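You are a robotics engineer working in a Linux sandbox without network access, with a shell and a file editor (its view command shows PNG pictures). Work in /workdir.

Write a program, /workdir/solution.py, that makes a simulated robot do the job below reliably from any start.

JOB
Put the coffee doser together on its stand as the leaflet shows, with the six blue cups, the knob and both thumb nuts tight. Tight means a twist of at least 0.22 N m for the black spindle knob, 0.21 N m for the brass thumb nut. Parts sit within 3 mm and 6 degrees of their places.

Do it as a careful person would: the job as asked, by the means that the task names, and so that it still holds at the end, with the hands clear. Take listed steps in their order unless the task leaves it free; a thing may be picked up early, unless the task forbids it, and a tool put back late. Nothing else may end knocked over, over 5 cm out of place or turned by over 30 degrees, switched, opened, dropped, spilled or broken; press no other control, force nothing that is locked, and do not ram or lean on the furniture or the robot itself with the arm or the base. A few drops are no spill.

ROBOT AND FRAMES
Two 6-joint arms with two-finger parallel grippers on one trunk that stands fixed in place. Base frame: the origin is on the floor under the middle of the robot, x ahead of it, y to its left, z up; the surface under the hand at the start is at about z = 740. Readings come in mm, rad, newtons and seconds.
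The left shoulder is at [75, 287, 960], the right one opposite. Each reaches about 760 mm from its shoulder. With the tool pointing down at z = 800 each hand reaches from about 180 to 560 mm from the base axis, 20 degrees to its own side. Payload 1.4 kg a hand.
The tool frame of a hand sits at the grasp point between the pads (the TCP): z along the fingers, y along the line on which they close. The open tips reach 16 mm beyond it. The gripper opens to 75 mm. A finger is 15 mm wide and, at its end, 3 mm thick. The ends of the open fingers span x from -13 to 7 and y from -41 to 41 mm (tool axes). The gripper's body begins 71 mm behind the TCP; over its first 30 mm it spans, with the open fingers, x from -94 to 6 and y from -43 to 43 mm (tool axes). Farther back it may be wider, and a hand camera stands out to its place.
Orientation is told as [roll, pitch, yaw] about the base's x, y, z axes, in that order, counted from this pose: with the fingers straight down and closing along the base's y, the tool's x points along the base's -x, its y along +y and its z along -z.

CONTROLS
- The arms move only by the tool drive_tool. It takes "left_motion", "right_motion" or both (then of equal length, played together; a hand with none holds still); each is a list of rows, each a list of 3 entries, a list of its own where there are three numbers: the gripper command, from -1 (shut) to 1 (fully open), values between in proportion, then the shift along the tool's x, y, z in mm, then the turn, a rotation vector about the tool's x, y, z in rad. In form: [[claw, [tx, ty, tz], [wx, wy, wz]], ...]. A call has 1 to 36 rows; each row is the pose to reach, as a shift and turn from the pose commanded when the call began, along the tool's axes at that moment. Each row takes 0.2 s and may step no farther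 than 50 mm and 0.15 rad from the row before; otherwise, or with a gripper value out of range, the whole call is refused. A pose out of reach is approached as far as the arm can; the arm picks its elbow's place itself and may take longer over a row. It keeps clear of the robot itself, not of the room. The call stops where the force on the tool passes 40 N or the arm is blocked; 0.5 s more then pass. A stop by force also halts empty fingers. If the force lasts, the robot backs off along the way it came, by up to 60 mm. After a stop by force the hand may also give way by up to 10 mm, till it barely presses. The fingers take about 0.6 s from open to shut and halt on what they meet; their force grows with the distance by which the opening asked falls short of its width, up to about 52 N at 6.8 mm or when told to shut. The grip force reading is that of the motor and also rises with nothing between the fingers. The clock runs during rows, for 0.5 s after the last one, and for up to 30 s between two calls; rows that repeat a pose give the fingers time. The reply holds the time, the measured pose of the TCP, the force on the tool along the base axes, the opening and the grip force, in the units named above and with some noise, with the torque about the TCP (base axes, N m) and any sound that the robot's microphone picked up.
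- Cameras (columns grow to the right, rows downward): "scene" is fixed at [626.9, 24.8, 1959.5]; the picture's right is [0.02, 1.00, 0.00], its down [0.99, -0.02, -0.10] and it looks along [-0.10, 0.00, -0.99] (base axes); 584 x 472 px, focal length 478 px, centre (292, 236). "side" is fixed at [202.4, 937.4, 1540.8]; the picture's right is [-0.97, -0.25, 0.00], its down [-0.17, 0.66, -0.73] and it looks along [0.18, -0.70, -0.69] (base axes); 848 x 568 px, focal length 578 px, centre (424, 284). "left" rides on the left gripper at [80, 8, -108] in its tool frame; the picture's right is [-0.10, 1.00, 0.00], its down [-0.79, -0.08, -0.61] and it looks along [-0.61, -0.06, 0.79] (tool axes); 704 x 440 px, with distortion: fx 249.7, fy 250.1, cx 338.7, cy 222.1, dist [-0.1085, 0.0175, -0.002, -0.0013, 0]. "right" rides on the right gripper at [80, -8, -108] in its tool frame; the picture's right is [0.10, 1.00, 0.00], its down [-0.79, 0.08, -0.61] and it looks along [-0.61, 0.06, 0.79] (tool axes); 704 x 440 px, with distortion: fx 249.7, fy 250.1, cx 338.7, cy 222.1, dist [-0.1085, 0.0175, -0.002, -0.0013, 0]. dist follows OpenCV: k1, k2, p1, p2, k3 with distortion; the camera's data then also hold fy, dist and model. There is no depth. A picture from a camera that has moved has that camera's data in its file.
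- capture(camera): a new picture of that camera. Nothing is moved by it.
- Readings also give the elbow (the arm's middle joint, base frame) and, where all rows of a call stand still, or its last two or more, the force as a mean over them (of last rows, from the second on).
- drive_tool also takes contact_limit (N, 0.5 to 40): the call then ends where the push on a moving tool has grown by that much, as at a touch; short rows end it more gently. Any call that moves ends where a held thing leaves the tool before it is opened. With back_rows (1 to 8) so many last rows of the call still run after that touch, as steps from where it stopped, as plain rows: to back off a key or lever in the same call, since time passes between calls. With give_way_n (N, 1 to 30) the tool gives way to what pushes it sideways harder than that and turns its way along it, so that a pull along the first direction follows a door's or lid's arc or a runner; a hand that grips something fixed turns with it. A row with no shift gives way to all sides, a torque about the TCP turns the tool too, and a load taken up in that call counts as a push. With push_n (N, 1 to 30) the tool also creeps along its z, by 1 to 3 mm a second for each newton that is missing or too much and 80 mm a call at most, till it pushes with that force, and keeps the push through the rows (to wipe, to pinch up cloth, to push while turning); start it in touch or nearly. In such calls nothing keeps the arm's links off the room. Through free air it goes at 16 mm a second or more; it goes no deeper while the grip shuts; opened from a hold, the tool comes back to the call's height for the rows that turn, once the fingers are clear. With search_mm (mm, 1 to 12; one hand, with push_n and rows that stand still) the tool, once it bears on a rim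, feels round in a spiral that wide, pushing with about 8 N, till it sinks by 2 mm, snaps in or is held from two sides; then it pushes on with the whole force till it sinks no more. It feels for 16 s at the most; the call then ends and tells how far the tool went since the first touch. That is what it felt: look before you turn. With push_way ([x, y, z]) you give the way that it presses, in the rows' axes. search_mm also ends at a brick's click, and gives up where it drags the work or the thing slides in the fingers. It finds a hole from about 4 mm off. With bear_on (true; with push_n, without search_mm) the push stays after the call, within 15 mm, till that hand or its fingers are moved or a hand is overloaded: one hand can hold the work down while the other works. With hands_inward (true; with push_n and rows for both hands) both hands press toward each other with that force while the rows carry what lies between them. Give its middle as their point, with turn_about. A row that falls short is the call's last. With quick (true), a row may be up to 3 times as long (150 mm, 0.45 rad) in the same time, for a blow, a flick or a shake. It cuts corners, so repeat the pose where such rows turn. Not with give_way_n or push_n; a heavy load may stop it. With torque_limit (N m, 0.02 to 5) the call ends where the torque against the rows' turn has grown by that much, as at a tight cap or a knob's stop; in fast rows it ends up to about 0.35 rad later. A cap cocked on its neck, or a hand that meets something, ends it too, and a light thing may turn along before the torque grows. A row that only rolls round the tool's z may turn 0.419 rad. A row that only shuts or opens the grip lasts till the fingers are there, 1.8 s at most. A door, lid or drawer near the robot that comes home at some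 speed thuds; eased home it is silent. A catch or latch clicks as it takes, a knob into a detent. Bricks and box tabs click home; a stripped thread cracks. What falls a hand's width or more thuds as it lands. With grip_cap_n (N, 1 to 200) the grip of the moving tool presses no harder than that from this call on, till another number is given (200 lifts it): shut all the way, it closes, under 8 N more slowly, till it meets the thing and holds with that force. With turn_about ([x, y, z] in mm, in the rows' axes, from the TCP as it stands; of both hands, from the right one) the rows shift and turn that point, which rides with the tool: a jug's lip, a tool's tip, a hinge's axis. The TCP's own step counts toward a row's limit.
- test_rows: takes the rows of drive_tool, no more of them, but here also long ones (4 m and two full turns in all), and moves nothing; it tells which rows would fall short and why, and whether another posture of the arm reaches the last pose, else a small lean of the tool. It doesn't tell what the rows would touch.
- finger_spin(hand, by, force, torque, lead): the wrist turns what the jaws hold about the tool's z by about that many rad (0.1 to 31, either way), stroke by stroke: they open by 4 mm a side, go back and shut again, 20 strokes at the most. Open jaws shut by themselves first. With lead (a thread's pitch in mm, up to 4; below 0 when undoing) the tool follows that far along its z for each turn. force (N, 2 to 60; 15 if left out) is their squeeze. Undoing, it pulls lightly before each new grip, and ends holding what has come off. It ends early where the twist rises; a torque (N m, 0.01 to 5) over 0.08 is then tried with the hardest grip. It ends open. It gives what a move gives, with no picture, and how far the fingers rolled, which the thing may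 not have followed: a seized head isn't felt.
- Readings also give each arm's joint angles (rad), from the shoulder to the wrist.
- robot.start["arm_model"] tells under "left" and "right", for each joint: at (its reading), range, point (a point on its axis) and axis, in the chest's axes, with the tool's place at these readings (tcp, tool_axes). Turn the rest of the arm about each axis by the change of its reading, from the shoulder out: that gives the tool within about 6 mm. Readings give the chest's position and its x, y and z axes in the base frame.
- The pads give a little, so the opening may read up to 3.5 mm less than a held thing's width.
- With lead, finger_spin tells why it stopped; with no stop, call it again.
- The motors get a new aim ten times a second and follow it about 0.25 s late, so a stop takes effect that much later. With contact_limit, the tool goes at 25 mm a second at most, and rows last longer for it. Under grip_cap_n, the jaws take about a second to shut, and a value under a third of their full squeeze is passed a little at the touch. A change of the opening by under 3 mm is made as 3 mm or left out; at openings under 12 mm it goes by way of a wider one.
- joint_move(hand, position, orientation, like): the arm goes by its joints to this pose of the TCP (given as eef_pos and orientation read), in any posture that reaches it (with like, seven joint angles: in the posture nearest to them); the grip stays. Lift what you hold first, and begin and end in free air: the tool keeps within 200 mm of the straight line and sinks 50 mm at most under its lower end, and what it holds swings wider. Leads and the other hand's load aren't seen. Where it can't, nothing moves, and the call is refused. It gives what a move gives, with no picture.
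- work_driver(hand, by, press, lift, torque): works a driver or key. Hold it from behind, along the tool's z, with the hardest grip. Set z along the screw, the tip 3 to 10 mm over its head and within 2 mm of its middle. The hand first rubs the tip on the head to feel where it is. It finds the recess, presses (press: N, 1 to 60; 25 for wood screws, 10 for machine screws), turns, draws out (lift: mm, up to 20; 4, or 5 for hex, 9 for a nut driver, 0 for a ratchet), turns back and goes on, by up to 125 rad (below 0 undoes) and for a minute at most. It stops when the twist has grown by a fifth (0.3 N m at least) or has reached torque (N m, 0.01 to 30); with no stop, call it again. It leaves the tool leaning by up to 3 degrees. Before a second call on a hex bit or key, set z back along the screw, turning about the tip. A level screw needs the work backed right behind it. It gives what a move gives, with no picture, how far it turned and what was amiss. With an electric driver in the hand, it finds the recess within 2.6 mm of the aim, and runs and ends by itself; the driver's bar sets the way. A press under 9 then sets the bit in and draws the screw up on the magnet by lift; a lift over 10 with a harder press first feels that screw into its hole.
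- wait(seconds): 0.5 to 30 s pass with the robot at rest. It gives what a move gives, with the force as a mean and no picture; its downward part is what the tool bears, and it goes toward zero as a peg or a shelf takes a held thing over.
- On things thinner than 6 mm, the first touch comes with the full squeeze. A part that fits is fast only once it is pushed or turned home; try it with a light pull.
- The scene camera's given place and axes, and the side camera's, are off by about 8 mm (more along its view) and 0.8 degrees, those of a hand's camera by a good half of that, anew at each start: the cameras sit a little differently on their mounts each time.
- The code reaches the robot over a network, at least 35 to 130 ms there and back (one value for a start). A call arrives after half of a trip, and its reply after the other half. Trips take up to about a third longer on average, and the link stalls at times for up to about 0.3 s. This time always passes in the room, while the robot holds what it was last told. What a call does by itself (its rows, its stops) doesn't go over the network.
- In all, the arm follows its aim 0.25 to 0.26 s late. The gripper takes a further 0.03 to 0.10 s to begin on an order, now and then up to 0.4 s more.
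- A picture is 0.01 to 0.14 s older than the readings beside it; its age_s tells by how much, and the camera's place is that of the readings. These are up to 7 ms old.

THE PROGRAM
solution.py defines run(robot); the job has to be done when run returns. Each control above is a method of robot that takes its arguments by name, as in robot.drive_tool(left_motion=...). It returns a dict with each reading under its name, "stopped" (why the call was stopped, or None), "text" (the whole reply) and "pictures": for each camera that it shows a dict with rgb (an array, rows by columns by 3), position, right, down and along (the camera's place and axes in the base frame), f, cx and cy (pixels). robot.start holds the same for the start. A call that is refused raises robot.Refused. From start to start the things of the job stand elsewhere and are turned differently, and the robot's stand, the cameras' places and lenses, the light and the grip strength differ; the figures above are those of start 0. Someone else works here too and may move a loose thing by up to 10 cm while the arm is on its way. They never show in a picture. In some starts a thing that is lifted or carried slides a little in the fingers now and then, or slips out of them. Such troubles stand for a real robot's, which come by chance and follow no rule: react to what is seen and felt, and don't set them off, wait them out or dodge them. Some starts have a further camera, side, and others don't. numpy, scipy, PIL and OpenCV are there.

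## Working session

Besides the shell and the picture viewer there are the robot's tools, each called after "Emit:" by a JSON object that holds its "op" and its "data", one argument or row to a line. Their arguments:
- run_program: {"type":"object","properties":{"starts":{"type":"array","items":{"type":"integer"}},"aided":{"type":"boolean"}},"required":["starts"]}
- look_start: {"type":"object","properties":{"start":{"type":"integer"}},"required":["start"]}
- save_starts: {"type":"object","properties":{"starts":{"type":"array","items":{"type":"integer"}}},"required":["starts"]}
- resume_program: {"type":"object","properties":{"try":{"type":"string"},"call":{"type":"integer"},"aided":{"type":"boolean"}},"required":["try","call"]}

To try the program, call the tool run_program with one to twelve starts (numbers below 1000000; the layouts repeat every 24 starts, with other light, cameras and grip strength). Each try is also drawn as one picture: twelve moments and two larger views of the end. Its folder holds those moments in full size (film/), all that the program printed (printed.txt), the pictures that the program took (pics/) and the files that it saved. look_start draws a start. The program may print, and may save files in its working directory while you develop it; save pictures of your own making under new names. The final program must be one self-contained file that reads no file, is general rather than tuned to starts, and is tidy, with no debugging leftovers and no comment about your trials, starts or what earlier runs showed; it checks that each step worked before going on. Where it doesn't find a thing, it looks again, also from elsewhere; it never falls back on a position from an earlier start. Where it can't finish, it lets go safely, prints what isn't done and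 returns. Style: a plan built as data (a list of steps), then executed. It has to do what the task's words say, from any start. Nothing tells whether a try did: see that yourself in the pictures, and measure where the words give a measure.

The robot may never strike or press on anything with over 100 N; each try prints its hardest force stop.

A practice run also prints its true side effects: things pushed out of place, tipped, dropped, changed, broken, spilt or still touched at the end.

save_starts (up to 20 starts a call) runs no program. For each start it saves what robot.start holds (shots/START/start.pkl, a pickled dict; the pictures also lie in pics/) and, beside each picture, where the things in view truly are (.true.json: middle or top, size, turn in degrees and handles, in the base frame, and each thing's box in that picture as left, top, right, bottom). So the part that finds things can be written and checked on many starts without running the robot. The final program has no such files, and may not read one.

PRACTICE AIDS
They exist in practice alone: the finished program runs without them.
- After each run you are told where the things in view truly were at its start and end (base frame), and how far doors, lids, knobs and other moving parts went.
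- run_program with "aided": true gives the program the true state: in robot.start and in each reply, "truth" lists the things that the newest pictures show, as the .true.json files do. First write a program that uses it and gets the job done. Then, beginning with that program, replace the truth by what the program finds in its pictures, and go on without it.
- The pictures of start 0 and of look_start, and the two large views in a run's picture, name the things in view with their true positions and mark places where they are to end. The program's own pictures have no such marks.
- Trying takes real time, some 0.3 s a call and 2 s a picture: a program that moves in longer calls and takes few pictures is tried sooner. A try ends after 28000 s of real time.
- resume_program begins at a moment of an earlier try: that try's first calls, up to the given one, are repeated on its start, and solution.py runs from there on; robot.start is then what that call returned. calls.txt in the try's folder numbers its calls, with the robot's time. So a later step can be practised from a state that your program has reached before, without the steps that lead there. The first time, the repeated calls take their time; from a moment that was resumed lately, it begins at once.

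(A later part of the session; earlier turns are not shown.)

```bash
cd /workdir; cat src/d_vision.py
```

```text
# ---------------------------------------------------------------- pictures

def ramp(value, start, end):
    return np.clip((value - start) / (end - start), 0, 1)


class View:
    """A picture with its lens, its pose and whatever of the robot's hand stands in its way."""

    def __init__(self, picture):
        self.rgb = np.asarray(picture['rgb'], np.float32)
        self.height, self.width = self.rgb.shape[:2]
        self.focus = np.array([picture['f'], picture.get('fy', picture['f'])], float)
        self.centre = np.array([picture['cx'], picture['cy']], float)
        self.lens = np.array(picture.get('dist', np.zeros(5)), float)
        axes = np.array([picture['right'], picture['down'], picture['along']], float).T
        self.pose = frame(picture['position'], Rotation.from_matrix(axes).as_matrix())
        self.smooth = cv2.GaussianBlur(self.rgb, (0, 0), 0.7)
        self.gx = cv2.Sobel(self.smooth, cv2.CV_32F, 1, 0, scale=1 / 8)
        self.gy = cv2.Sobel(self.smooth, cv2.CV_32F, 0, 1, scale=1 / 8)
        self.noise = max(float(np.median(np.sqrt((self.gx[::3, ::3] ** 2).mean(2)))), 0.25)
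        self.mount = self.gap = self.table_colour = self.edge_maps = self.colour_maps = None

    def project(self, P):
        """Pixels of points in the camera's frame."""
        z = np.maximum(P[..., 2], 1e-3)
        x, y = np.clip(P[..., 0] / z, -2.6, 2.6), np.clip(P[..., 1] / z, -2.6, 2.6)
        k1, k2, p1, p2, k3 = self.lens
        r2 = x * x + y * y
        k = 1 + r2 * (k1 + r2 * (k2 + r2 * k3))
        u, v = x * k + 2 * p1 * x * y + p2 * (r2 + 2 * x * x), y * k + p1 * (r2 + 2 * y * y) + 2 * p2 * x * y
        return np.stack([u, v], -1) * self.focus + self.centre

    def pixels(self, points):
        return self.project(apply(inv(self.pose), points))

    def inside(self, uv, border=4):
        return ((uv > border) & (uv < np.array([self.width, self.height]) - border)).all(-1)

    def normals(self, points, directions):
        t = unit(self.pixels(points + 0.05 * directions) - self.pixels(points))
        return np.stack([-t[..., 1], t[..., 0]], -1)

    def sees(self, points, things=()):
        """Which points lie in the picture and behind neither the hand nor one of the things."""
        seen, eye = self.inside(self.pixels(points)), origin(self.pose)
        if self.mount is not None:
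            P, lens = apply(self.mount @ inv(self.pose), points), origin(self.mount)
            seen &= (P[:, 2] - lens[2]) > 0.62 * (lens[0] - P[:, 0])
            for finger in finger_frames(self.gap):
                seen[seen] = ~hidden(FINGER, apply(inv(finger), P[seen]), apply(inv(finger), [lens])[0])
        for thing in things:
            seen[seen] = ~thing.hides(points[seen], eye)
        return seen

    def sight(self, points, things):
        """The pixels of a block of points, and which of them are seen; with `things` None, nothing hides them."""
        uv = self.pixels(points)
        return uv, self.inside(uv) if things is None else self.sees(points.reshape(-1, 3), things).reshape(uv.shape[:-1])

    def sample(self, image, uv):
        uv = np.atleast_3d(uv).astype(np.float32)
        return cv2.remap(image, uv[..., 0], uv[..., 1], cv2.INTER_LINEAR, borderMode=cv2.BORDER_REPLICATE)

    def match(self, uv, normals, blur):
        """How far along its normal each point lies from the nearest clear edge, and how sure that is."""
        offsets = np.arange(-np.ceil(2.5 * blur), np.ceil(2.5 * blur) + 0.1, 0.5)
        nx, ny = normals[:, None, :1], normals[:, None, 1:]
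        at, tangent = uv[:, None] + offsets[:, None] * normals[:, None], np.concatenate([-ny, nx], -1)
        gx, gy = (np.mean([self.sample(g, at + s * tangent) for s in (-1.3, 0, 1.3)], 0) for g in (self.gx, self.gy))
        across, along = (np.sqrt((g ** 2).mean(2)) for g in (gx * nx + gy * ny, gy * nx - gx * ny))
        before, here, after = across[:, :-2], across[:, 1:-1], across[:, 2:]
        where = offsets[1:-1] + np.clip((before - after) / np.minimum(4 * (before - 2 * here + after), -1e-9), -0.25, 0.25)
        strength = np.maximum(across - along, 0)[:, 1:-1]
        weight = (here >= before) * (here > after) * (strength / (strength + 6 * self.noise)) ** 2
        weight = weight * np.exp(-0.5 * (where / blur) ** 2)
        total = weight.sum(1)
        return (weight * where).sum(1) / (total + 1e-9), total / (total + 0.12)

    def edge_score(self, uv, normals):
        """How much more edge than usual runs across each normal."""
        if self.edge_maps is None:
            maps = []
            for c, s in ring(1, 16)[:8].tolist():
                across, along = (np.sqrt((g ** 2).mean(2)) for g in (self.gx * c + self.gy * s, self.gy * c - self.gx * s))
                strength = np.maximum(across - along, 0)
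                strength = cv2.GaussianBlur(strength / (strength + 5 * self.noise), (0, 0), 1.0)
                maps.append(strength - cv2.blur(strength, (15, 15)))
            self.edge_maps = np.array(maps) * 4
        way = np.round(np.arctan2(normals[..., 1], normals[..., 0]) * 8 / np.pi).astype(int) % 8
        return self.edge_maps[(way, *self.index(uv))]

    def index(self, uv):
        uv = (uv + 0.5).astype(int)
        return np.clip(uv[..., 1], 0, self.height - 1), np.clip(uv[..., 0], 0, self.width - 1)

    def measure_table(self, things=()):
        points = np.array(list(product(range(280, 700, 12), range(-560, 560, 12), [TABLE])))
        return np.median(self.smooth[self.index(self.pixels(points[self.sees(points, things)]))], 0)

    def colour_score(self, colour, uv):
        """How much each pixel looks like that colour; all are told by their difference from the table's."""
        if self.colour_maps is None:
            r, g, b = np.moveaxis(np.log((self.smooth + 6) / (self.table_colour + 6)), 2, 0)
            light, blue, green = (r + g + b) / 3, b - r, g - (r + b) / 2
            plain = ramp(blue, -0.55, -0.4) * ramp(blue, 0.25, 0.1)
            glare = ramp(self.smooth.min(2), 205, 235) * ramp(light, 0.08, 0.16)
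            grey = np.maximum(plain * ramp(blue, -0.05, -0.12), glare)
            table = ramp(blue, -0.16, -0.08) * ramp(blue, 0.25, 0.12) * ramp(light, -0.9, -0.6) * (1 - glare)
            self.colour_maps = dict(
                blue=ramp(blue, 0.1, 0.3), gold=ramp(blue, -0.3, -0.55) * ramp(green, -0.08, 0.02),
                red=ramp(blue, -0.25, -0.5) * ramp(green, -0.08, -0.2), black=plain * ramp(light, -0.25, -0.55),
                white=grey * ramp(light, -0.15, 0.15), grey=grey * ramp(light, -1.0, -0.6), table=table,
                clear=table, light=light)
        return self.colour_maps[colour][self.index(uv)]


# ---------------------------------------------------------------- fitting models to a picture

def visible_edges(view, thing, things):
    """Points and directions, in the thing's own frame, of those of its edges that the picture should show.

    With `things` None, nothing hides them."""
    eye = origin(view.pose)
    step = max(1.2, 3 * norm(thing.middle() - eye) / view.focus[0])
    P, T = outline(thing.solids, thing.local([eye])[0], step)
    if things is None:
        return P, T
    seen = view.sees(apply(thing.pose, P), [other for other in things if other is not thing])
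    return P[seen], T[seen]


def adjust(view, things, doubts, camera_doubt, blurs=(3, 2, 1.5, 1, 1), others=()):
    """Moves the camera and the things, each as far as its covariance allows, so that their edges meet the picture's.

    Things with no covariance in `doubts` stay, a held thing goes with the camera, and `others` only hide things.
    Returns how surely each point on each thing's edges was found, and what the picture tells of the camera's pose.
    """
    free = [thing for thing in things if thing in doubts]
    prior = [np.linalg.inv(c) for c in [camera_doubt] + [doubts[thing] for thing in free]]
    moved, support = np.zeros(6 * len(prior)), {}
    H = np.zeros((len(moved), len(moved)))
    for i, blur in enumerate(blurs):
        if i in (0, len(blurs) - 2):
            edges = {thing: visible_edges(view, thing, [*things, *others]) for thing in things}
        H, b = np.zeros_like(H), np.zeros_like(moved)
        for k, weight in enumerate(prior):
            H[6 * k:6 * k + 6, 6 * k:6 * k + 6], b[6 * k:6 * k + 6] = weight, -weight @ moved[6 * k:6 * k + 6]
        for thing, (P, T) in edges.items():
            if len(P) < 8:
                continue
            W = apply(thing.pose, P)
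            uv, normals = view.pixels(W), view.normals(W, T @ thing.pose[:3, :3].T)
            offset, sure = view.match(uv, normals, blur)
            support[thing] = sure
            g = np.stack([((view.pixels(W + step) - uv) * normals).sum(1) / 0.01 for step in 0.01 * np.eye(3)], 1)
            J = np.zeros((len(P), len(moved)))
            if thing.state != 'held':
                J[:, :6] = -np.c_[g, np.cross(W - origin(view.pose), g)]
            if thing in doubts:
                k = 6 + 6 * free.index(thing)
                J[:, k:k + 6] = np.c_[g, np.cross(W - origin(thing.pose), g)]
            H += 0.4 * (J.T * sure) @ J
            b += 0.4 * (J.T * sure) @ offset
        step = np.linalg.solve(H, b) * (1.4 if blur > 1.5 else 1.0)
        moved += step
        for k, thing in enumerate(free):
            thing.pose = twisted(thing.pose, step[6 + 6 * k:12 + 6 * k])
        before, view.pose = view.pose, twisted(view.pose, step[:6])
        for thing in things:
            if thing.state == 'held':
                thing.pose = view.pose @ inv(before) @ thing.pose
    return support, np.linalg.inv(np.linalg.inv(H)[:6, :6]) - prior[0]


def share(support, things):
    """The share of these things' edges that was found."""
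    sure = np.concatenate([support.get(thing, []) for thing in things])
    return sure.mean() if len(sure) else 0.0


def lock_on(view, things, pivot, doubt, others=()):
    """Searches the twists about the pivot, within a wide covariance, for the move that brings the things' edges
    onto the picture's."""
    edges = [(thing, *visible_edges(view, thing, [*things, *others])) for thing in things]
    W = np.vstack([apply(thing.pose, P) for thing, P, _ in edges])
    T = np.vstack([T @ thing.pose[:3, :3].T for thing, _, T in edges])
    if len(W) < 8:
        return np.eye(4)
    W, T = W[::len(W) // 300 + 1], T[::len(W) // 300 + 1]
    normals, random = view.normals(W, T), np.random.default_rng(0)
    scatter, best = np.linalg.cholesky(doubt), np.zeros((1, 6))
    for count, scale in ((5000, 1.1), (60, 0.35), (60, 0.2), (40, 0.1), (40, 0.05)):
        tries = np.vstack([best, (best[:, None] + scale * random.normal(size=(len(best), count, 6)) @ scatter.T).reshape(-1, 6)])
        uv = view.pixels(apply(twisted(pivot, tries) @ inv(pivot), W))
        best = tries[np.argsort(-(view.edge_score(uv, normals) * view.inside(uv)).sum(1))[:25]]
    return twisted(pivot, best[0]) @ inv(pivot)


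def find_mount(view, mount):
    """Where the hand's camera sits, from the outline of the open fingers in its picture."""
    lines = [segment(a, b, 1.8) for a, b in ((TIP, KNEE), (KNEE, HEEL), (PAD_FRONT, PAD_BACK), (BLADE, PAD_FRONT))]
    P, T = (np.vstack(a) for a in zip(*lines))
    fingers = finger_frames(view.gap)
    W, T = np.vstack([apply(f, P) for f in fingers]), np.vstack([T @ f[:3, :3].T for f in fingers])
    view.pose = mount
    normals = view.normals(W, T)
    inward = np.repeat([view.pixels(apply(f, [(-5, 7, -30)]))[0] for f in fingers], len(P), 0) - view.pixels(W)
    inward = normals * np.sign((inward * normals).sum(1, keepdims=True))
    shifts = np.array(list(product(np.arange(-12, 12.1, 1.5), repeat=3)))
    uv, light = view.pixels(W - shifts[:, None]), np.log(view.smooth.mean(2) + 14)
    contrast = np.clip(view.sample(light, uv - 2 * inward) - view.sample(light, uv + 2 * inward), -0.3, 0.5).mean(1)
    view.pose = shift(*shifts[contrast.argmax()]) @ mount
    prior = np.linalg.inv(spread(4, 4, 4, 0.007, 0.007, 0.007))
    for blur in (3, 2, 2, 1.5, 1, 1, 1):
        uv = view.pixels(W)
        offset, sure = view.match(uv, normals, blur)
        moved = view.project(apply(inv(twisted(view.pose, 1e-4 * np.eye(6))), W))
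        J = ((moved - uv) * normals).sum(2) / 1e-4
        step = np.linalg.solve((J * sure) @ J.T + prior, (J * sure) @ offset + prior @ between(view.pose, mount))
        view.pose = twisted(view.pose, step)
    return view.pose


# ---------------------------------------------------------------- searching for things

def template(view, thing):
    """The thing's edges, and points inside and just outside its silhouette, along the outer axes."""
    eye, middle = origin(view.pose), thing.middle()
    pixel = norm(middle - eye) / view.focus[0]
    P, T = outline(thing.solids, thing.local([eye])[0], max(2.5 * pixel, thing.size / 7))
    u = unit(np.cross(middle - eye, [0.6, 0.8, 0.01]))
    v = unit(np.cross(middle - eye, u))
    grid = np.linspace(-1, 1, 21) * (1.15 * thing.size + 4 * pixel)
    plane = (middle + grid[:, None, None] * u + grid[:, None] * v).reshape(-1, 3)
    covered = hidden(thing.solids, thing.local(2 * plane - eye), thing.local([eye])[0]).reshape(21, 21).astype(np.uint8)
    grown = [cv2.dilate(covered, np.ones((n, n), np.uint8)).ravel() > 0 for n in (3, 5)]
    inner, outer = plane[covered.ravel() > 0], plane[grown[1] & ~grown[0]]
    return apply(thing.pose, P), T @ thing.pose[:3, :3].T, inner[::len(inner) // 50 + 1], outer[::len(outer) // 40 + 1]


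def seen_mean(values, seen):
    return (values * seen).sum(1) / np.maximum(seen.sum(1), 0.4 * seen.shape[1] + 1)


def likeness(view, thing, shifts, things=None):
    """How well the picture shows the thing at each of these shifts from its pose; hidden points don't count."""
    edges, directions, inner, outer = template(view, thing)
    (edges_at, edges_seen), (inner_at, inner_seen), (outer_at, outer_seen) = (
        view.sight(points + shifts[:, None], things) for points in (edges, inner, outer))
    colour, table = view.colour_score(thing.kind.colour, inner_at), view.colour_score('table', outer_at)
    if thing.kind.colour == 'clear':
        around = (view.colour_score('light', outer_at) * table).sum(1) / (table.sum(1) + 1e-6)
        colour = 1.6 * colour * ramp(around[:, None] - view.colour_score('light', inner_at), 0.03, 0.12)
    edge = view.edge_score(edges_at, view.normals(edges, directions))
    return seen_mean(edge, edges_seen) + seen_mean(colour, inner_seen) * (0.6 + 0.4 * seen_mean(table, outer_seen))


def collides(thing, things):
    points = apply(thing.pose, outline(thing.solids, UP * 1e4, 8.0)[0])
    return any(norm(other.middle() - thing.middle()) < other.size + thing.size and other.distance(points).min() < -5
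               for other in things) or any(other.name == thing.name and norm(other.middle() - thing.middle()) < 15
                                           for other in things)


def search(view, name, rest, spots, yaws, things, count=1):
    """The best places for such a thing among the spots on the table, as (score, thing), best first.

    `rest` is its pose at the table's origin, and `things` are those that are known to be there."""
    probe, found = Thing(name, rest), []
    spots = np.c_[spots, np.zeros(len(spots))]
    spots = spots[view.inside(view.pixels(spots + probe.middle()), -20)]
    if len(spots) == 0:
        return []
    hints = spots[:, None] + apply(rest, outline(probe.solids, UP * 1e4, probe.size / 2)[0][::4] * [0.7, 0.7, 1])
    spots = spots[view.colour_score(probe.kind.colour, view.pixels(hints)).mean(1) > 0.3]
    cell = norm(spots.mean(0) + probe.middle() - origin(view.pose)) / 6 if len(spots) else 1
    cells = np.unique(np.round(spots / cell), axis=0, return_inverse=True)[1].ravel()
    for k, yaw in product(np.unique(cells), yaws):
        group = spots[cells == k]
        probe.pose = upright(*group.mean(0), yaw) @ rest
        scores = likeness(view, probe, group - group.mean(0))
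        found += [(scores[i], group[i], yaw) for i in np.argsort(-scores)[:40]]
    tried, results = [], []
    for _, spot, yaw in sorted(found, key=lambda f: -f[0]):
        if len(tried) == 2 * count + 5:
            break
        probe = Thing(name, upright(*spot, yaw) @ rest)
        if all(norm(spot - other) > 0.6 * min(probe.size, 40) for other in tried) and not collides(probe, things):
            tried.append(spot)
            results.append((polish(view, probe, things, len(yaws) == 1), probe))
    best = []
    for score, probe in sorted(results, key=lambda r: -r[0]):
        if not collides(probe, things + [other for _, other in best]):
            best.append((score, probe))
    return best[:count]


def polish(view, thing, things, spin):
    """Fits a thing that lies on the table to the picture, after trying all of its turns if `spin`; gives its score."""
    if spin and thing.name in ('plate', 'rotor', 'disc'):
        poses, scores = thing.pose @ turn(2, np.arange(0, thing.kind.period, 5 * DEG)), []
        adjust(view, [thing], {thing: ON_TABLE}, STILL, (2, 1.5), things)
        poses[:, :3, 3] = origin(thing.pose)
        for thing.pose in poses:
            scores.append(likeness(view, thing, np.zeros((1, 3)))[0])
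        thing.pose = poses[np.argmax(scores)]
    adjust(view, [thing], {thing: ON_TABLE}, STILL, (2, 1.5, 1, 1), things)
    return likeness(view, thing, np.zeros((1, 3)), things)[0]


def grid(x0, x1, y0, y1, step):
    return np.array(list(product(np.arange(x0, x1 + 0.1, step), np.arange(y0, y1 + 0.1, step))))


STILL = spread(0, 0, 0, 0, 0, 0)
ON_TABLE = spread(4, 4, 0, 0, 0, 0.08)
```

```bash
cd /workdir; cat src/e_arm.py
```

```text
# ---------------------------------------------------------------- one arm

OPEN = 75.0
FRICTION = np.array([7.4, 13.0, 8.0, 8.0, 9.2, 7.0]) * 1e-3       # how far each joint trails its command
PLAY = np.array([2.4, 0, 0, 0, 1.2, 0]) * 1e-3                    # how far its reading runs ahead of it
STIFFNESS = np.array([80.0, 80.0, 80.0, 40.0, 10.0, 10.0])        # N m / rad
MID_POSTURE = np.array([0, 0.7, 1.2, 1.0, 1.57, 0])
# What may differ between read and true pose: the joints' zeros, sag and gain, the tool's seat and the shoulder's.
FLAW_SIZES = np.r_[[0.04] * 6, [0.01] * 6, [0.01] * 6, 3, 3, 3, [0.01] * 3, 15, 15, 4, 0.008, 0.008, 0.02]


class Trouble(Exception):
    """A step went wrong in a way that a new attempt may mend."""


def gravity(side, q, load):
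    """The torque that the arm's weight and its load put on each joint."""
    tool, points, axes = chain(side, q)
    centres = [(points[..., k, :] + points[..., k + 1, :]) / 2 for k in (1, 2, 3)]
    centres += [origin(tool) - 110 * tool[..., :3, 2] - 35 * tool[..., :3, 0], origin(tool)]
    torque = 0
    for centre, mass, last in zip(centres, (1.5, 1.0, 0.7, 0.9, load), (1, 2, 3, 5, 5)):
        lever = np.cross(centre[..., None, :] - points, -UP * 9.81e-3 * mass)
        torque = torque + (axes * lever).sum(-1) * (np.arange(6) <= last)
    return torque


def flawed(side, q, load, flaws):
    """The tool's true pose at these readings."""
    zero, sag, gain, seat, base = np.moveaxis(flaws.reshape(flaws.shape[:-1] + (5, 6)), -2, 0)
    tool = chain(side, q + zero + sag * gravity(side, q, load) + gain * (q - MID_POSTURE))[0]
    mount = shift(*shoulder(side))
    return twisted(mount, base) @ inv(mount) @ tool @ twisted(np.eye(4), seat)


def eased(count):
    """Shares of a way for so many rows, with a soft start and a softer end."""
    u = np.arange(1, count + 1) / count
    return np.clip(u + (np.sin(np.pi * u) * 0.15 - np.sin(2 * np.pi * u) * 0.07), 0, 1)


class Arm:
    """Moves one arm by true poses: it learns how its readings err and makes up for the joints' friction."""

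    def __init__(self, robot, hand):
        self.robot, self.hand, self.side = robot, hand, SIDE[hand]
        self.flaws, self.flaw_doubt = np.zeros(30), np.diag(FLAW_SIZES ** 2)
        self.sightings, self.latest = [], None
        self.mount = nominal_mount(self.side)
        self.opening, self.load, self.held, self.hold, self.least_gap = OPEN, 0.0, None, None, 0.0
        self.bias, self.drag = np.zeros(6), np.zeros(6)
        self.aim = self.q = np.delete(robot.start[hand + '_joint angles'], 2)
        self.read(robot.start)

    def read(self, reply):
        q = np.delete(reply[self.hand + '_joint angles'], 2)
        position = origin(chain(self.side, q)[0])
        J = jacobian(self.side, q, position)[:3]
        q = q + np.linalg.solve(J.T @ J + 1.2e5 * np.eye(6), J.T @ (reply[self.hand + '_eef_pos'] - position))
        pulled = np.abs(self.aim - q) > 0.002
        self.q = np.where(pulled, q - PLAY * np.sign(self.aim - q), np.clip(self.q, q - PLAY, q + PLAY))
        self.gap = reply[self.hand + '_finger_gap']
        self.reply, self.reading = reply, q

    # ---- read and true poses

    def pose_at(self, q):
        T = flawed(self.side, q, self.load, self.flaws)
        if self.latest is None:
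            return T
        seen_at, rest = self.latest
        return twisted(T, rest * np.exp(-(norm(q - seen_at)[..., None] / 0.8) ** 2))

    def pose(self):
        return self.pose_at(self.q)

    def joints_for(self, T):
        read = T
        for _ in range(4):
            q = solve_joints(self.side, read)
            read = chain(self.side, q)[0] @ inv(self.pose_at(q)) @ T
        return solve_joints(self.side, read)

    def true_joints(self, q):
        T = self.pose_at(q)
        T[..., :3, 3] = origin(chain(self.side, q)[0])
        return solve_joints(self.side, T)

    def margin(self, q):
        return np.minimum(joint_margin(q), joint_margin(self.true_joints(q)))

    def camera_model(self, q, load):
        """The camera's pose at these readings, and how it changes with each flaw."""
        T = flawed(self.side, q, load, self.flaws) @ self.mount
        nudged = flawed(self.side, q, load, self.flaws + np.diag(FLAW_SIZES * 1e-3)) @ self.mount
        return T, between(T, nudged).T / (FLAW_SIZES * 1e-3)

    def camera_doubt(self):
        J = self.camera_model(self.q, self.load)[1]
        return J @ self.flaw_doubt @ J.T + spread(0.8, 0.8, 0.8, 0.004, 0.004, 0.004)

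    def learn(self, camera, information):
        """Fits the arm's flaws anew, with one more picture that tells where its camera truly is."""
        scatter = spread(0.5, 0.5, 0.5, 0.002, 0.002, 0.002)
        self.sightings.append((self.q, self.load, camera, information @ np.linalg.inv(np.eye(6) + scatter @ information)))
        for _ in range(3 if len(self.sightings) < 8 else 1):
            H, b = np.diag(FLAW_SIZES ** -2.0), -self.flaws / FLAW_SIZES ** 2
            for q, load, seen, weight in self.sightings:
                T, J = self.camera_model(q, load)
                miss = between(T, seen)
                if len(self.sightings) > 7:
                    weight = weight / max(1.0, miss @ weight @ miss / 20)
                H, b = H + J.T @ weight @ J, b + J.T @ weight @ miss
            self.flaw_doubt = np.linalg.inv(H)
            self.flaws = self.flaws + self.flaw_doubt @ b
        self.latest = self.q, between(flawed(self.side, self.q, self.load, self.flaws), camera @ inv(self.mount))

    # ---- moving

    def send(self, aims, openings, **options):
        """Commands the joints through these angles, a row each."""
        for i in range(0, len(aims), 36):
            rows = inv(chain(self.side, self.aim)[0]) @ chain(self.side, np.array(aims[i:i + 36]))[0]
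            motion = [[float(np.clip(2 * opening / OPEN - 1, -1, 1)), twist[:3].tolist(), twist[3:].tolist()]
                      for opening, twist in zip(openings[i:], between(np.eye(4), rows))]
            try:
                reply = self.robot.drive_tool(**{self.hand + '_motion': motion}, **options)
            except self.robot.Refused as refusal:
                raise Trouble(f'a move of the {self.hand} arm was refused: {refusal}')
            self.aim, self.opening = np.array(aims[i:i + 36][-1]), openings[i:i + 36][-1]
            self.read(reply)
            if self.reply['stopped']:
                self.aim = self.reading
                raise Trouble(f'the {self.hand} arm was stopped: {self.reply["stopped"]}')
            if self.held and not self.grips():
                raise Trouble(f'the {self.held.name} has slipped out')

    def grips(self):
        return self.gap > self.least_gap

    def set_fingers(self, opening):
        self.send([self.aim] * 3, [opening] * 3)

    def rest(self, seconds):
        self.read(self.robot.wait(seconds=seconds))

    def anchor(self):
        """Commands the present pose outright, so that the command is known again.  Only for free air."""
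        self.aim, T = self.q.copy(), chain(self.side, self.q)[0]
        angles = Rotation.from_matrix((T @ DOWN)[:3, :3]).as_euler('xyz')
        self.read(self.robot.joint_move(hand=self.hand, position=origin(T).tolist(), orientation=angles.tolist()))

    def give(self, q, wrench):
        """How far beyond these angles the joints must be commanded to bear the load and exert the wrench."""
        J = jacobian(self.side, q, origin(chain(self.side, q)[0]))
        wrench = (np.asarray(wrench, float) + np.r_[UP * 9.81 * self.load, 0, 0, 0]) * [1e-3, 1e-3, 1e-3, 1, 1, 1]
        return self.bias + (wrench[..., None, :] @ J)[..., 0, :] / STIFFNESS

    def drive(self, path, opening=None, wrench=None, rest=2, **options):
        """Sets the fingers, then takes the joints along the path of readings, commanding each ahead by its friction.

        `wrench` is what the tool is to exert; without one it is taken to move through free air.  Where the elbow's
        true angle parts from its reading, as near full stretch, the arm goes slowly so that the hand keeps its way."""
        path, start = np.array(path), self.q
        opening = self.opening if opening is None else opening
        aims, before, last = [self.aim] * (opening != self.opening), self.q, self.aim
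        stops = np.vstack([start, path])
        drifts = np.abs(np.diff((self.true_joints(stops) - stops)[:, 2]))
        for q, give, drift in zip(path, self.give(path, np.zeros(6) if wrench is None else wrench), drifts):
            self.drag = np.clip(self.drag + (q - before) / 0.002, -1, 1)
            aim = np.clip(q + give + FRICTION * self.drag, JOINT_LOW, JOINT_HIGH)
            step = between(chain(self.side, last)[0], chain(self.side, aim)[0])
            count = int(max(norm(step[:3]) / 45, norm(step[3:]) / 0.14, drift / 0.01)) + 1
            aims += [last + (aim - last) * (k + 1) / count for k in range(count)]
            before, last = q, aim
        self.send(aims + [last] * rest, [opening] * (len(aims) + rest), **options)
        DEBUG.drive(self, start, path, wrench)  #dbg
        if wrench is None:
            self.bias = self.bias + 0.3 * np.clip(path[-1] - self.q, -0.02, 0.02) * (np.abs(self.q - start) > 0.01)

    def line(self, goal, speed=20.0, start=None):
        """The path of readings along a straight line, at about `speed` mm a row."""
        start = self.pose() if start is None else start
        way = between(start, goal)
        count = int(max(norm(way[:3]), 300 * norm(way[3:])) / speed) + 2
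        return self.joints_for(twisted(start, eased(count)[:, None] * way))

    def settle(self, goal, point, within=0.5, tries=8):
        """Nudges the joints, the wrist's most of all, till a point of the tool is where `goal` has it."""
        target = apply(goal, [point])[0]
        weights = np.array([1, 1, 0.3, 40, 40, 40]) ** 2
        for i in range(tries + 1):
            pose = self.pose()
            at = apply(pose, [point])[0]
            miss = np.r_[target - at, between(pose, goal)[3:]]
            if i == tries or (norm(miss[:2]) < within and abs(miss[2]) < 3 * within and norm(miss[3:]) < 0.015):
                return norm(miss[:2])
            J = jacobian(self.side, self.q, at)
            best = None
            for moving in ([3], [4], [3, 4], [3, 4, 5], [0, 3, 4, 5], [2, 3, 4, 5], [1, 2, 3, 4, 5], [0, 1, 2, 3, 4, 5]):
                step = np.zeros(6)
                step[moving] = np.linalg.solve((J[:, moving].T * weights) @ J[:, moving], (J[:, moving].T * weights) @ miss)
                cost = weights @ (J @ step - miss) ** 2 + (weights @ (0.002 * J[:, moving]) ** 2).sum()
                if best is None or cost < best[0]:
                    best = cost, step
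            step, lag = best[1], self.aim - self.q - self.give(self.q, np.zeros(6))
            way = np.sign(step) * (np.abs(step) > 0.0008)
            aim = np.where(way == 0, self.aim, self.aim + step + way * np.maximum(0.75 * FRICTION - way * lag, 0))
            self.drag = np.where(way == 0, self.drag, way)
            self.send([aim] * 2, [self.opening] * 2)
```

```bash
cd /workdir; cat src/f_bench.py
```

```text
# ---------------------------------------------------------------- looking at the bench

WORK_AREA = (150, 860, -620, 690)
SURE = {'stand': 1.2, 'leaflet': 1.0, 'holder': 1.75, 'hopper': 1.3}
DOUBTS = {'loose': spread(3, 3, 0, 0, 0, 0.04), 'placed': spread(0.4, 0.4, 0.3, 0.003, 0.003, 0.02),
          'held': spread(0.8, 0.8, 0.8, 0.015, 0.015, 0.02)}
SLIDE = spread(5, 0.5, 5, 0.01, 0.1, 0.01)
ASTRAY = spread(10, 10, 10, 0.035, 0.035, 0.02)
Fit = namedtuple('Fit', 'quality camera poses support information')


def sure(name):
    """The score from which such a thing counts as seen."""
    return SURE.get(name, 1.8)


class Bench:
    """What is known of the things on the table, and the ways of finding it out."""

    def __init__(self, robot):
        self.robot, self.things, self.table_colours = robot, [], {}
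        self.arms = [Arm(robot, hand) for hand in SIDE]
        self.scene_pose, self.doubted, self.attempt = None, set(), 0

    def all(self, name, state=None):
        return [thing for thing in self.things if thing.name == name and state in (None, thing.state)]

    def one(self, name):
        return self.all(name)[0]

    def others(self, thing):
        return [other for other in self.things if other is not thing]

    def picture(self, camera):
        view = View(self.robot.capture(camera=camera)['pictures'][camera])
        view.table_colour = self.table_colours.get(camera)
        return view

    # ---- the scene camera

    def overview(self):
        view = self.picture('scene')
        if self.scene_pose is None:
            view.table_colour = self.table_colours['scene'] = view.measure_table()
        else:
            view.pose = self.scene_pose
            known = [thing for thing in self.things if thing.name in GRIPS or thing.name == 'stand']
            adjust(view, known, {}, spread(4, 4, 4, 0.004, 0.004, 0.004), (2, 1.5, 1, 1))
        self.scene_pose = view.pose
        return view

    def find(self, view, name, spots, count=1, without=None):
        """Things of this kind that the picture shows on the table, besides the known ones."""
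        things = self.others(without)
        rest, yaws = shift(z=TABLE), [0.0]
        if name == 'leaflet':
            rest, yaws = rest @ turn(0, np.pi / 2), np.arange(-12, 13, 3) * DEG
        elif name == 'stand':
            yaws = np.arange(-8, 9, 4) * DEG
        elif name == 'bridge':
            yaws = np.arange(0, 180, 6) * DEG
        found = search(view, name, rest, spots, yaws, things, 3 if name == 'hopper' else count)
        if name == 'hopper' and not self.all('holder'):
            hints = found + search(view, 'holder', rest, spots, yaws, things, 3)
            found += [self.hopper_in_holder(view, origin(hint.pose), things) for _, hint in hints]
        found.sort(key=lambda f: -f[0])
        print('   find', name, [(round(float(s), 2), origin(t.pose).round(1).tolist()) for s, t in found[:count + 1]])  #dbg
        return [thing for score, thing in found[:count] if score > sure(name)]

    def hopper_in_holder(self, view, place, things):
        """The hopper and the holder under it show only dimly, so they are scored together."""
        hopper = Thing('hopper', shift(*place[:2], TABLE + 6))
        score = polish(view, hopper, things, False)
        holder = Thing('holder', upright(*origin(hopper.pose)[:2], TABLE, yaw_of(self.one('stand').pose)))
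        return score + polish(view, holder, things, False) - 0.8, hopper

    def take_stock(self, view, area=WORK_AREA):
        """Looks for whatever is still missing."""
        for name, kind in KINDS.items():
            if len(self.all(name)) < kind.count:
                spots = grid(*area, 7 if name in ('bridge', 'leaflet') else 4)
                self.things += self.find(view, name, spots, kind.count - len(self.all(name)))

    def survey(self):
        """Follows the loose things in a picture of the scene, forgets those that are gone and looks for them anew."""
        view = self.overview()
        for thing in [thing for thing in self.things if thing.state == 'loose']:
            probe = Thing(thing.name, thing.pose)
            if polish(view, probe, self.others(thing), False) < sure(thing.name) - 0.25:
                print('   gone', thing.name, origin(thing.pose))  #dbg
                self.things.remove(thing)
            elif norm(origin(probe.pose) - origin(thing.pose)) > 5:
                thing.pose = probe.pose
        self.take_stock(view)
        return view

    # ---- the hands' cameras

    def hand_view(self, arm):
        view = self.picture(arm.hand)
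        view.mount, view.gap, view.pose = arm.mount, arm.gap, arm.pose() @ arm.mount
        return view

    def shows(self, view, thing):
        """Whether the picture shows the thing where it is thought to be; None if too little of it is in sight."""
        things = self.others(thing)
        if len(visible_edges(view, thing, things)[0]) < 0.3 * len(visible_edges(view, thing, None)[0]) + 4:
            return None
        found = share(adjust(view, [thing], {}, STILL, (1,), things)[0], [thing])
        score = likeness(view, thing, np.zeros((1, 3)), things)[0] + 3 * found
        if score < 2.6: print('   shows', thing.name, round(score, 2), round(found, 2))  #dbg
        return bool(score > (1.7 if thing.name == 'hopper' else 2.25))

    def follow_slide(self, arm, view):
        """Finds the held thing anew if it has slid between the pads."""
        tool, fits = view.pose @ inv(arm.mount), []
        axes = np.kron(np.eye(2), tool[:3, :3])
        arm.held.pose = tool @ inv(arm.hold)
        for move in (np.eye(4), lock_on(view, [arm.held], tool, axes @ SLIDE @ axes.T)):
            probe = Thing(arm.held.name, move @ arm.held.pose)
            fits.append((share(adjust(view, [probe], {probe: DOUBTS['held']}, STILL, (2, 1.5, 1, 1))[0], [probe]), probe.pose))
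        print('   slide', fits[0][0], fits[1][0], between(fits[0][1], fits[1][1]) * [1, 1, 1, 1e3, 1e3, 1e3]) if fits[1][0] > fits[0][0] + 0.03 else 0  #dbg
        if fits[1][0] > fits[0][0] + 0.08:
            arm.hold = inv(fits[1][1]) @ tool

    def fit_view(self, arm, view, doubts, doubt):
        """Fits the camera and the things near it to the picture, and leaves all as it was."""
        camera = view.pose
        near = [thing for thing in self.things if thing.name not in ('leaflet', 'platform', 'holder')
                and norm(thing.middle() - origin(camera)) < 330 + 2 * thing.size]
        doubts = {**{thing: DOUBTS[thing.state] for thing in near if thing.state in DOUBTS}, **doubts}
        before = {thing: thing.pose for thing in near}
        if doubt[3:, 3:].trace() > 0.02 ** 2:
            view.pose = inv(lock_on(view, [thing for thing in near if thing is not arm.held], camera, doubt)) @ camera
        if arm.held:
            arm.held.pose = view.pose @ inv(arm.mount) @ inv(arm.hold)
        support, information = adjust(view, near, doubts, doubt, others=[t for t in self.things if t not in near])
        firm = [thing for thing in near if thing.state in ('fixed', 'placed') and thing in support]
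        quality = share(support, firm) if sum(len(support[thing]) for thing in firm) > 80 else None
        fit = Fit(quality, view.pose, {thing: thing.pose for thing in support}, support, information)
        view.pose = camera
        for thing in near:
            thing.pose = before[thing]
        return fit

    def look(self, arm, doubts=None, view=None):
        """Takes a picture with the hand's camera and learns from it the hand's pose and those of the things in sight."""
        for patient in (True, False):
            view, doubt = view or self.hand_view(arm), arm.camera_doubt()
            if arm.held:
                self.follow_slide(arm, view)
            fit = self.fit_view(arm, view, doubts or {}, doubt)
            if fit.quality is not None and fit.quality < 0.55:
                wide = self.fit_view(arm, view, doubts or {}, doubt + ASTRAY)
                print('   wide', fit.quality, wide.quality)  #dbg
                fit = wide if (wide.quality or 0) > fit.quality + 0.06 else fit
            surprise = between(view.pose, fit.camera)
            if not patient or surprise @ np.linalg.solve(doubt + ASTRAY / 16, surprise) < 16:
                break
            print('   surprise', surprise * [1, 1, 1, 1e3, 1e3, 1e3])  #dbg
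            arm.rest(3.0)
            view = None
        predicted = view.pose  #dbg
        view.pose, view.support = fit.camera, fit.support
        seen = [thing for thing in fit.poses if share(fit.support, [thing]) > (0.3 if thing.name == 'hopper' else 0.4)]
        for thing in seen:
            thing.pose = fit.poses[thing]
        if arm.held in seen:
            arm.hold = inv(arm.held.pose) @ view.pose @ inv(arm.mount)
        if any(thing is not arm.held for thing in seen):
            arm.learn(view.pose, fit.information)
        DEBUG.look(self, arm, view, predicted)  #dbg
        return view
```

```bash
cd /workdir; cat src/g_planner.py src/h_skills.py
```

```text
# ---------------------------------------------------------------- keeping clear of things

def hand_cloud(arm, opening, step):
    """Points on the hand in its tool frame, and the room that each of them needs."""
    if step not in SURFACES:
        SURFACES[step] = (np.vstack([hull.surface(step) for hull in FINGER]),
                          np.vstack([hull.surface(2.5 * step) for hull in BODY]))
    finger, body = SURFACES[step]
    camera = origin(arm.mount) - 6 * arm.mount[:3, 2]
    stalk = segment(camera, (0, 0, -150), 12)[0]
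    points = np.vstack([apply(f, finger) for f in finger_frames(opening)] + [body, stalk, [camera]])
    return points, np.r_[np.tile(3 * ramp(finger[:, 2], -10, -50), 2), [5] * len(body), [11] * len(stalk), 18]


SURFACES = {}


def clearance(arm, q, opening, things, step=4.0, carried=None):
    """How near the arm comes to the table and to each of the things at each of these readings."""
    points, room = hand_cloud(arm, opening, step)
    if carried is not None:
        points, room = np.vstack([points, carried]), np.r_[room, np.zeros(len(carried))]
    tool = arm.pose_at(q)
    read, joints, _ = chain(arm.side, q)
    shares = np.linspace(0, 1, 4)[:, None]
    links = [joints[:, k, None] + shares * (joints[:, k + 1, None] - joints[:, k, None]) * 0.8 ** (k == 2) for k in (2, 3)]
    points = np.concatenate([apply(tool, points), apply(tool @ inv(read), np.concatenate(links, 1))], 1)
    room = np.r_[room, [45] * 8]
    gaps = [(points[..., 2] - TABLE - room).min(1)]
    for thing in things:
        P, distance = thing.local(points), np.full(points.shape[:2], 60.0)
        near = (P[..., 2] < thing.high + 30 + room) & (norm(P[..., :2]) < thing.reach + 30 + room)
        if near.any():
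            P[..., 2] = np.where(P[..., 2] > thing.low, np.maximum(P[..., 2], thing.waist), P[..., 2])
            distance[near] = np.min([solid.distance(P[near]) for solid in thing.solids], 0) - room[np.nonzero(near)[1]]
        gaps.append(np.minimum(distance.min(1), 30) - (10 if thing.name in ('platform', 'leaflet') else 0))
    return np.array(gaps).T


def within_reach(arm, T, margin=0.06):
    """The pose, drawn toward the shoulder as far as the arm needs."""
    inward = unit((shoulder(arm.side) - origin(T)) * [1, 1, 0])
    poses = shift(*(np.arange(0, 400, 4)[:, None] * inward).T) @ T
    fits = arm.margin(arm.joints_for(poses)) > margin
    return poses[fits.argmax()]


def route(arm, goal, things):
    """A path of readings to the goal that passes above all things."""
    start, end, routes = arm.pose(), arm.joints_for(goal), []
    carried = None
    if arm.held:
        carried = apply(inv(arm.hold), outline(arm.held.solids, UP * 1e4, 6.0)[0])
        carried = np.vstack([carried, apply(inv(arm.hold), outline(arm.held.solids, UP * -1e4, 6.0)[0])])
    things = [thing for thing in things if thing is not arm.held]
    hang = 50 if arm.held else 20
    lowest = 0 if norm((origin(goal) - origin(start))[:2]) < 60 else TABLE + 100 + hang
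    for height in (lowest, 900, 930, 960, 990, 1020, 1060, 1100):
        tops = [arm.joints_for(within_reach(arm, shift(z=max(height - T[2, 3], 0)) @ T)) if T[2, 3] < height else q
                for T, q in ((start, arm.q), (goal, end))]
        stops = np.array([arm.q, *tops, end])
        ends = between(arm.pose_at(stops[:-1]), arm.pose_at(stops[1:]))
        marks = np.r_[0, np.cumsum(np.maximum(norm(ends[:, :3]), 280 * norm(ends[:, 3:])) + 1e-6)]
        along = marks[-1] * eased(int(marks[-1] / 28) + 3)
        path = np.stack([np.interp(along, marks, joint) for joint in stops.T], 1)
        dense = np.vstack([arm.q, np.stack([(np.vstack([arm.q, path[:-1]]) + path) / 2, path], 1).reshape(-1, 6)])
        gaps = clearance(arm, dense, max(arm.gap, arm.opening), things, 8.0, carried)
        away = np.r_[0, np.c_[(np.r_[0, along[:-1]] + along) / 2, along].ravel()][:, None]
        wanted = np.minimum(np.minimum(gaps[0] - 2 + 0.2 * away, gaps[-1] - 2 + 0.2 * (marks[-1] - away)), 18)
        routes.append((min((gaps - wanted).min(), 1000 * joint_margin(stops[1:3]).min()), path))
        if routes[-1][0] >= 0:
            break
    lack, path = max(routes, key=lambda r: r[0])
    if lack < 0: print('   route lacks', lack)  #dbg
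    if lack < -12:
        raise Trouble(f'the {arm.hand} arm has no free way')
    return path


# ---------------------------------------------------------------- choosing grasps

# width: what the pads meet.  tip: the fingertips' height over the part's foot.  top: where the gripped face ends.
# room: how much wider the fingers pass.  mass is in kg.
# spots: the ways to grip, as x and y on the part, extra height, roll in degrees, and cost.
Grip = namedtuple('Grip', 'width tip top room mass spots')
CENTRE = [(0, 0, 0, 0, 0)]
GRIPS = {
    'plate': Grip(26.0, 12.5, 22.0, 9, 0.26, CENTRE),
    'rotor': Grip(37.8, 14.0, 36.0, 9, 0.33, CENTRE),
    'cup': Grip(32.8, 17.0, 36.0, 8, 0.02, CENTRE + [(0, 0, 10, 0, 1)]),
    'disc': Grip(31.4, 9.5, 24.0, 9, 0.26, CENTRE),
    'spacer': Grip(21.2, 20.0, 45.0, 9, 0.02, CENTRE + [(0, 0, 13, 0, 1)]),
    'knob': Grip(39.0, 7.0, 21.0, 11, 0.03, CENTRE + [(0, 0, 5, 0, 1)]),
    'bridge': Grip(46.2, 2.5, 12.0, 8, 0.3, [(x, 0, 0, roll, abs(x) / 25 + abs(roll) / 4)
                                              for x in (-45, -32, -20, 20) for roll in (-4, 0, 4)]),
    'nut': Grip(27.6, 3.5, 15.0, 10, 0.05, CENTRE + [(0, 0, 3, 0, 1)]),
    'hopper': Grip(3.0, 68.0, 84.0, 17, 0.05, [(0, 39, 0, 0, 0), (0, -39, 0, 0, 0)]),
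    'lid': Grip(22.4, 15.0, 31.0, 10, 0.05, CENTRE + [(0, 0, 7, 0, 1)]),
}
LEANS = np.array([8, 16, 23, 30, 35, 40, 44, 48, 52, 56, 59, 62]) * DEG
YAWS = np.arange(36) * 10 * DEG
Grasp = namedtuple('Grasp', 'cost thing arm hold goal')


def holds_of(name):
    """The tool's poses in the part's frame, by lean, spot and yaw."""
    grip, poses = GRIPS[name], []
    for lean, (x, y, z, roll, _) in product(LEANS, grip.spots):
        R = turn(0, roll * DEG) @ pointing(0, lean)
        lowest = min(apply(R @ finger, [PAD_BACK, TIP])[:, 2].min() for finger in finger_frames(grip.width))
        ahead, aside, _ = apply(R, [(-1, 0, 14.6 - (grip.top - grip.tip - z) / 2)])[0]
        poses.append(turn(2, YAWS) @ shift(x - ahead, y - aside, grip.tip + z - lowest) @ R)
    return np.reshape(poses, (len(LEANS), len(grip.spots), len(YAWS), 4, 4))


def hold_costs(arm, name):
    """What each hold costs in itself: infinite where the hand is in the part's way."""
    grip = GRIPS[name]
    costs = ((LEANS[:, None, None] - 20 * DEG) / (25 * DEG)) ** 2 + np.array(grip.spots)[:, 4:] + 0 * YAWS
    if name == 'bridge':
        costs[..., np.arange(36) % 18 > 0] = np.inf
    if name != 'hopper':
        points, room = hand_cloud(arm, grip.width + grip.room, 4.0)
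        gaps = Thing(name, np.eye(4)).distance(apply(holds_of(name)[:, :, 0], points)) - room
        costs[gaps.min(-1) < 0] = np.inf
    return costs


def reach_costs(arm, tools, rise):
    """What these poses cost the arm if it has to get so much higher too: infinite where it can't."""
    q = arm.joints_for(tools)
    margin = np.minimum(arm.margin(q), arm.margin(arm.joints_for(shift(z=rise) @ tools)) + 0.02)
    costs = 4 * np.exp(-np.maximum(margin, 0) / 0.12) + 0.5 * q[..., 5] ** 2 + 0.5 * (q[..., 4] - 1.57) ** 2
    return np.where(margin > 0.03, costs, np.inf)


def place_costs(arm, name, pose, things, rise, wanted=True):
    """What each hold costs with the part at this pose: infinite where it is out of reach or hits something."""
    tools, grip = pose @ holds_of(name), GRIPS[name]
    costs = np.where(wanted, reach_costs(arm, tools, rise), np.inf)
    fits = np.isfinite(costs)
    if fits.any():
        near = [thing for thing in things if norm(thing.middle() - origin(pose)) < thing.size + 300]
        gaps = clearance(arm, arm.joints_for(tools[fits]), grip.width + grip.room, near)
        crowding = 4 * np.exp(-gaps[:, 1:] / 3).sum(1) + 2 * np.exp(-gaps[:, 0] / 3)
        costs[fits] += np.where(gaps.min(1) > 0.5, crowding, np.inf)
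    return costs


def turned_costs(costs):
    """The costs of the holds for each turn of the part in place."""
    return np.array([np.roll(costs, -k, -1) for k in range(len(YAWS))])


def like_turns(name):
    """For each turn of a part: 0 if it leaves the part looking the same, else infinite."""
    return np.where(np.arange(len(YAWS)) % (round(KINDS[name].period / YAWS[1]) or 1) == 0, 0, np.inf)


def best_grasp(thing, arm, at_start, at_goal, goal, turn_costs):
    """The cheapest hold that serves at both ends, where the part may end turned at these costs."""
    total = at_start + turned_costs(at_goal) + turn_costs[:, None, None, None]
    k, *index = np.unravel_index(total.argmin(), total.shape)
    return Grasp(total.min(), thing, arm, holds_of(thing.name)[tuple(index)], goal @ turn(2, YAWS[k]))


def free_spots(bench, view, thing):
    """Places on the table with room for the part, and what its nearness to other things costs there at each turn."""
    spots = np.vstack([grid(200, 640, -520, 560, 35), origin(thing.pose)[:2]])
    poses = shift(*spots.T, TABLE)[:, None] @ turn(2, YAWS if thing.name == 'bridge' else YAWS[:1])
    rim = outline(thing.solids, UP * 1e4, thing.size / 5)[0] * [1, 1, 0]
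    points = apply(poses, np.vstack([rim, rim / 2, rim + 14 * unit(rim)]) + 2 * UP)
    gaps = np.min([other.distance(points + UP * other.waist * (other.name == 'hopper')).min(-1)
                   for other in bench.others(thing)], 0)
    bare = (view.colour_score('table', view.pixels(points)) > 0.5) | (thing.distance(points) < 12)
    costs = np.where((gaps > 0) & (bare.mean(-1) > 0.95), 3 * np.exp(-gaps / 15), np.inf)
    return [(pose[0], cost + 0 * YAWS) for pose, cost in zip(poses, costs) if np.isfinite(cost).any()]


def best_stopover(bench, view, thing, at_start, at_goal):
    """The cheapest way to a place on the table from which the part can go to its goal in a new hold.

    `at_start` and `at_goal` hold each arm's costs; without `at_goal` any place will do."""
    name, holds = thing.name, holds_of(thing.name)

    def plan(pose, turn_costs, at_stop):
        if at_goal:
            turn_costs = turn_costs + np.min([(turned_costs(at_stop[arm]) + at_goal[arm]).min((1, 2, 3)) for arm in at_goal], 0)
        return min((best_grasp(thing, arm, at_start[arm], at_stop[arm], pose, turn_costs) for arm in at_start), key=cost_of)

    def roughly(spot):
        return plan(*spot, {arm: reach_costs(arm, spot[0] @ holds, 0) for arm in bench.arms}).cost

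    plans = [plan(*spot, {arm: place_costs(arm, name, spot[0], bench.others(thing), 30) for arm in bench.arms})
             for spot in sorted(free_spots(bench, view, thing), key=roughly)[:5]]
    return min(plans, key=cost_of, default=Grasp(np.inf, thing, None, None, None))


def cost_of(grasp):
    return grasp.cost


# ---------------------------------------------------------------- getting about and getting ready

def parking_pose(arm):
    return shift(*shoulder(arm.side)) @ turn(2, arm.side * 83 * DEG) @ shift(260, 0, 70) @ pointing(0, 12 * DEG)


def parked(arm):
    return norm(origin(arm.pose()) - origin(parking_pose(arm))) < 60


def park(bench, arm):
    if not parked(arm):
        arm.drive(route(arm, parking_pose(arm), bench.things))


def travel(bench, arm, goal):
    for other in bench.arms:
        if other is not arm:
            park(bench, other)
    arm.drive(route(arm, goal, bench.things))


def clear_view(bench):
    """A picture of the scene with both arms out of the way."""
    for arm in bench.arms:
        park(bench, arm)
    return bench.overview()


def hunt(bench, name):
    """Looks for a missing part with the scene camera, then with the hands' cameras from over the table."""
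    for arm in bench.arms:
        park(bench, arm)
    bench.survey()
    for arm, yaw in product(bench.arms, (-45, -10, 25)):
        if bench.all(name, 'loose'):
            return
        arm.opening = OPEN
        pose = upright(*shoulder(arm.side), arm.side * yaw * DEG) @ shift(400, 0, 50) @ pointing(0, 12 * DEG)
        travel(bench, arm, within_reach(arm, pose, 0.2))
        x, y, _ = origin(pose)
        bench.things += bench.find(bench.look(arm), name, grid(max(x - 250, 170), x + 330, y - 280, y + 280, 4))
    if not bench.all(name, 'loose'):
        raise Trouble(f'the {name} is nowhere to be seen')


def calibrate(bench, arm):
    """Looks at the stand from several postures, to learn where the camera sits and how the arm's readings err."""
    stand = origin(bench.one('stand').pose)
    towards = np.arctan2(*(stand - shoulder(arm.side))[1::-1])
    for i, (ahead, aside, height, yaw, lean) in enumerate([
            (-30, 0, 250, 0, 12), (-40, 90, 200, -35, 30), (-130, 0, 150, 0, 35), (-40, -90, 200, 35, 30),
            (-150, -120, 130, 50, 8), (-150, 120, 130, -50, 8), (20, 0, 190, 0, 42)]):
        pose = upright(*stand, towards) @ shift(ahead, aside, height) @ pointing(yaw * DEG, lean * DEG)
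        travel(bench, arm, within_reach(arm, pose, 0.2 if i else 0.3))
        view = None
        if i == 0:
            arm.rest(1.5)
            view = bench.hand_view(arm)
            arm.mount = view.mount = find_mount(view, arm.mount)
            view.pose = arm.pose() @ arm.mount
            print('   mount', between(nominal_mount(arm.side), arm.mount) * [1, 1, 1, 1e3, 1e3, 1e3])  #dbg
        view = bench.look(arm, view=view)
        if i == 0:
            bench.table_colours[arm.hand] = view.measure_table(bench.things)


def prepare(bench):
    bench.things = [Thing('platform', np.eye(4))]
    for arm in bench.arms:
        park(bench, arm)
        arm.anchor()
    bench.scene_pose = None
    bench.take_stock(bench.overview())
    if not bench.all('stand'):
        raise Trouble('the stand is nowhere to be seen')
    for arm in bench.arms[::-1]:
        calibrate(bench, arm)
    bench.one('platform').pose = shift(*np.mean([arm.flaws[24:26] for arm in bench.arms], 0))
    DEBUG.save(bench, 'ready')  #dbg
```

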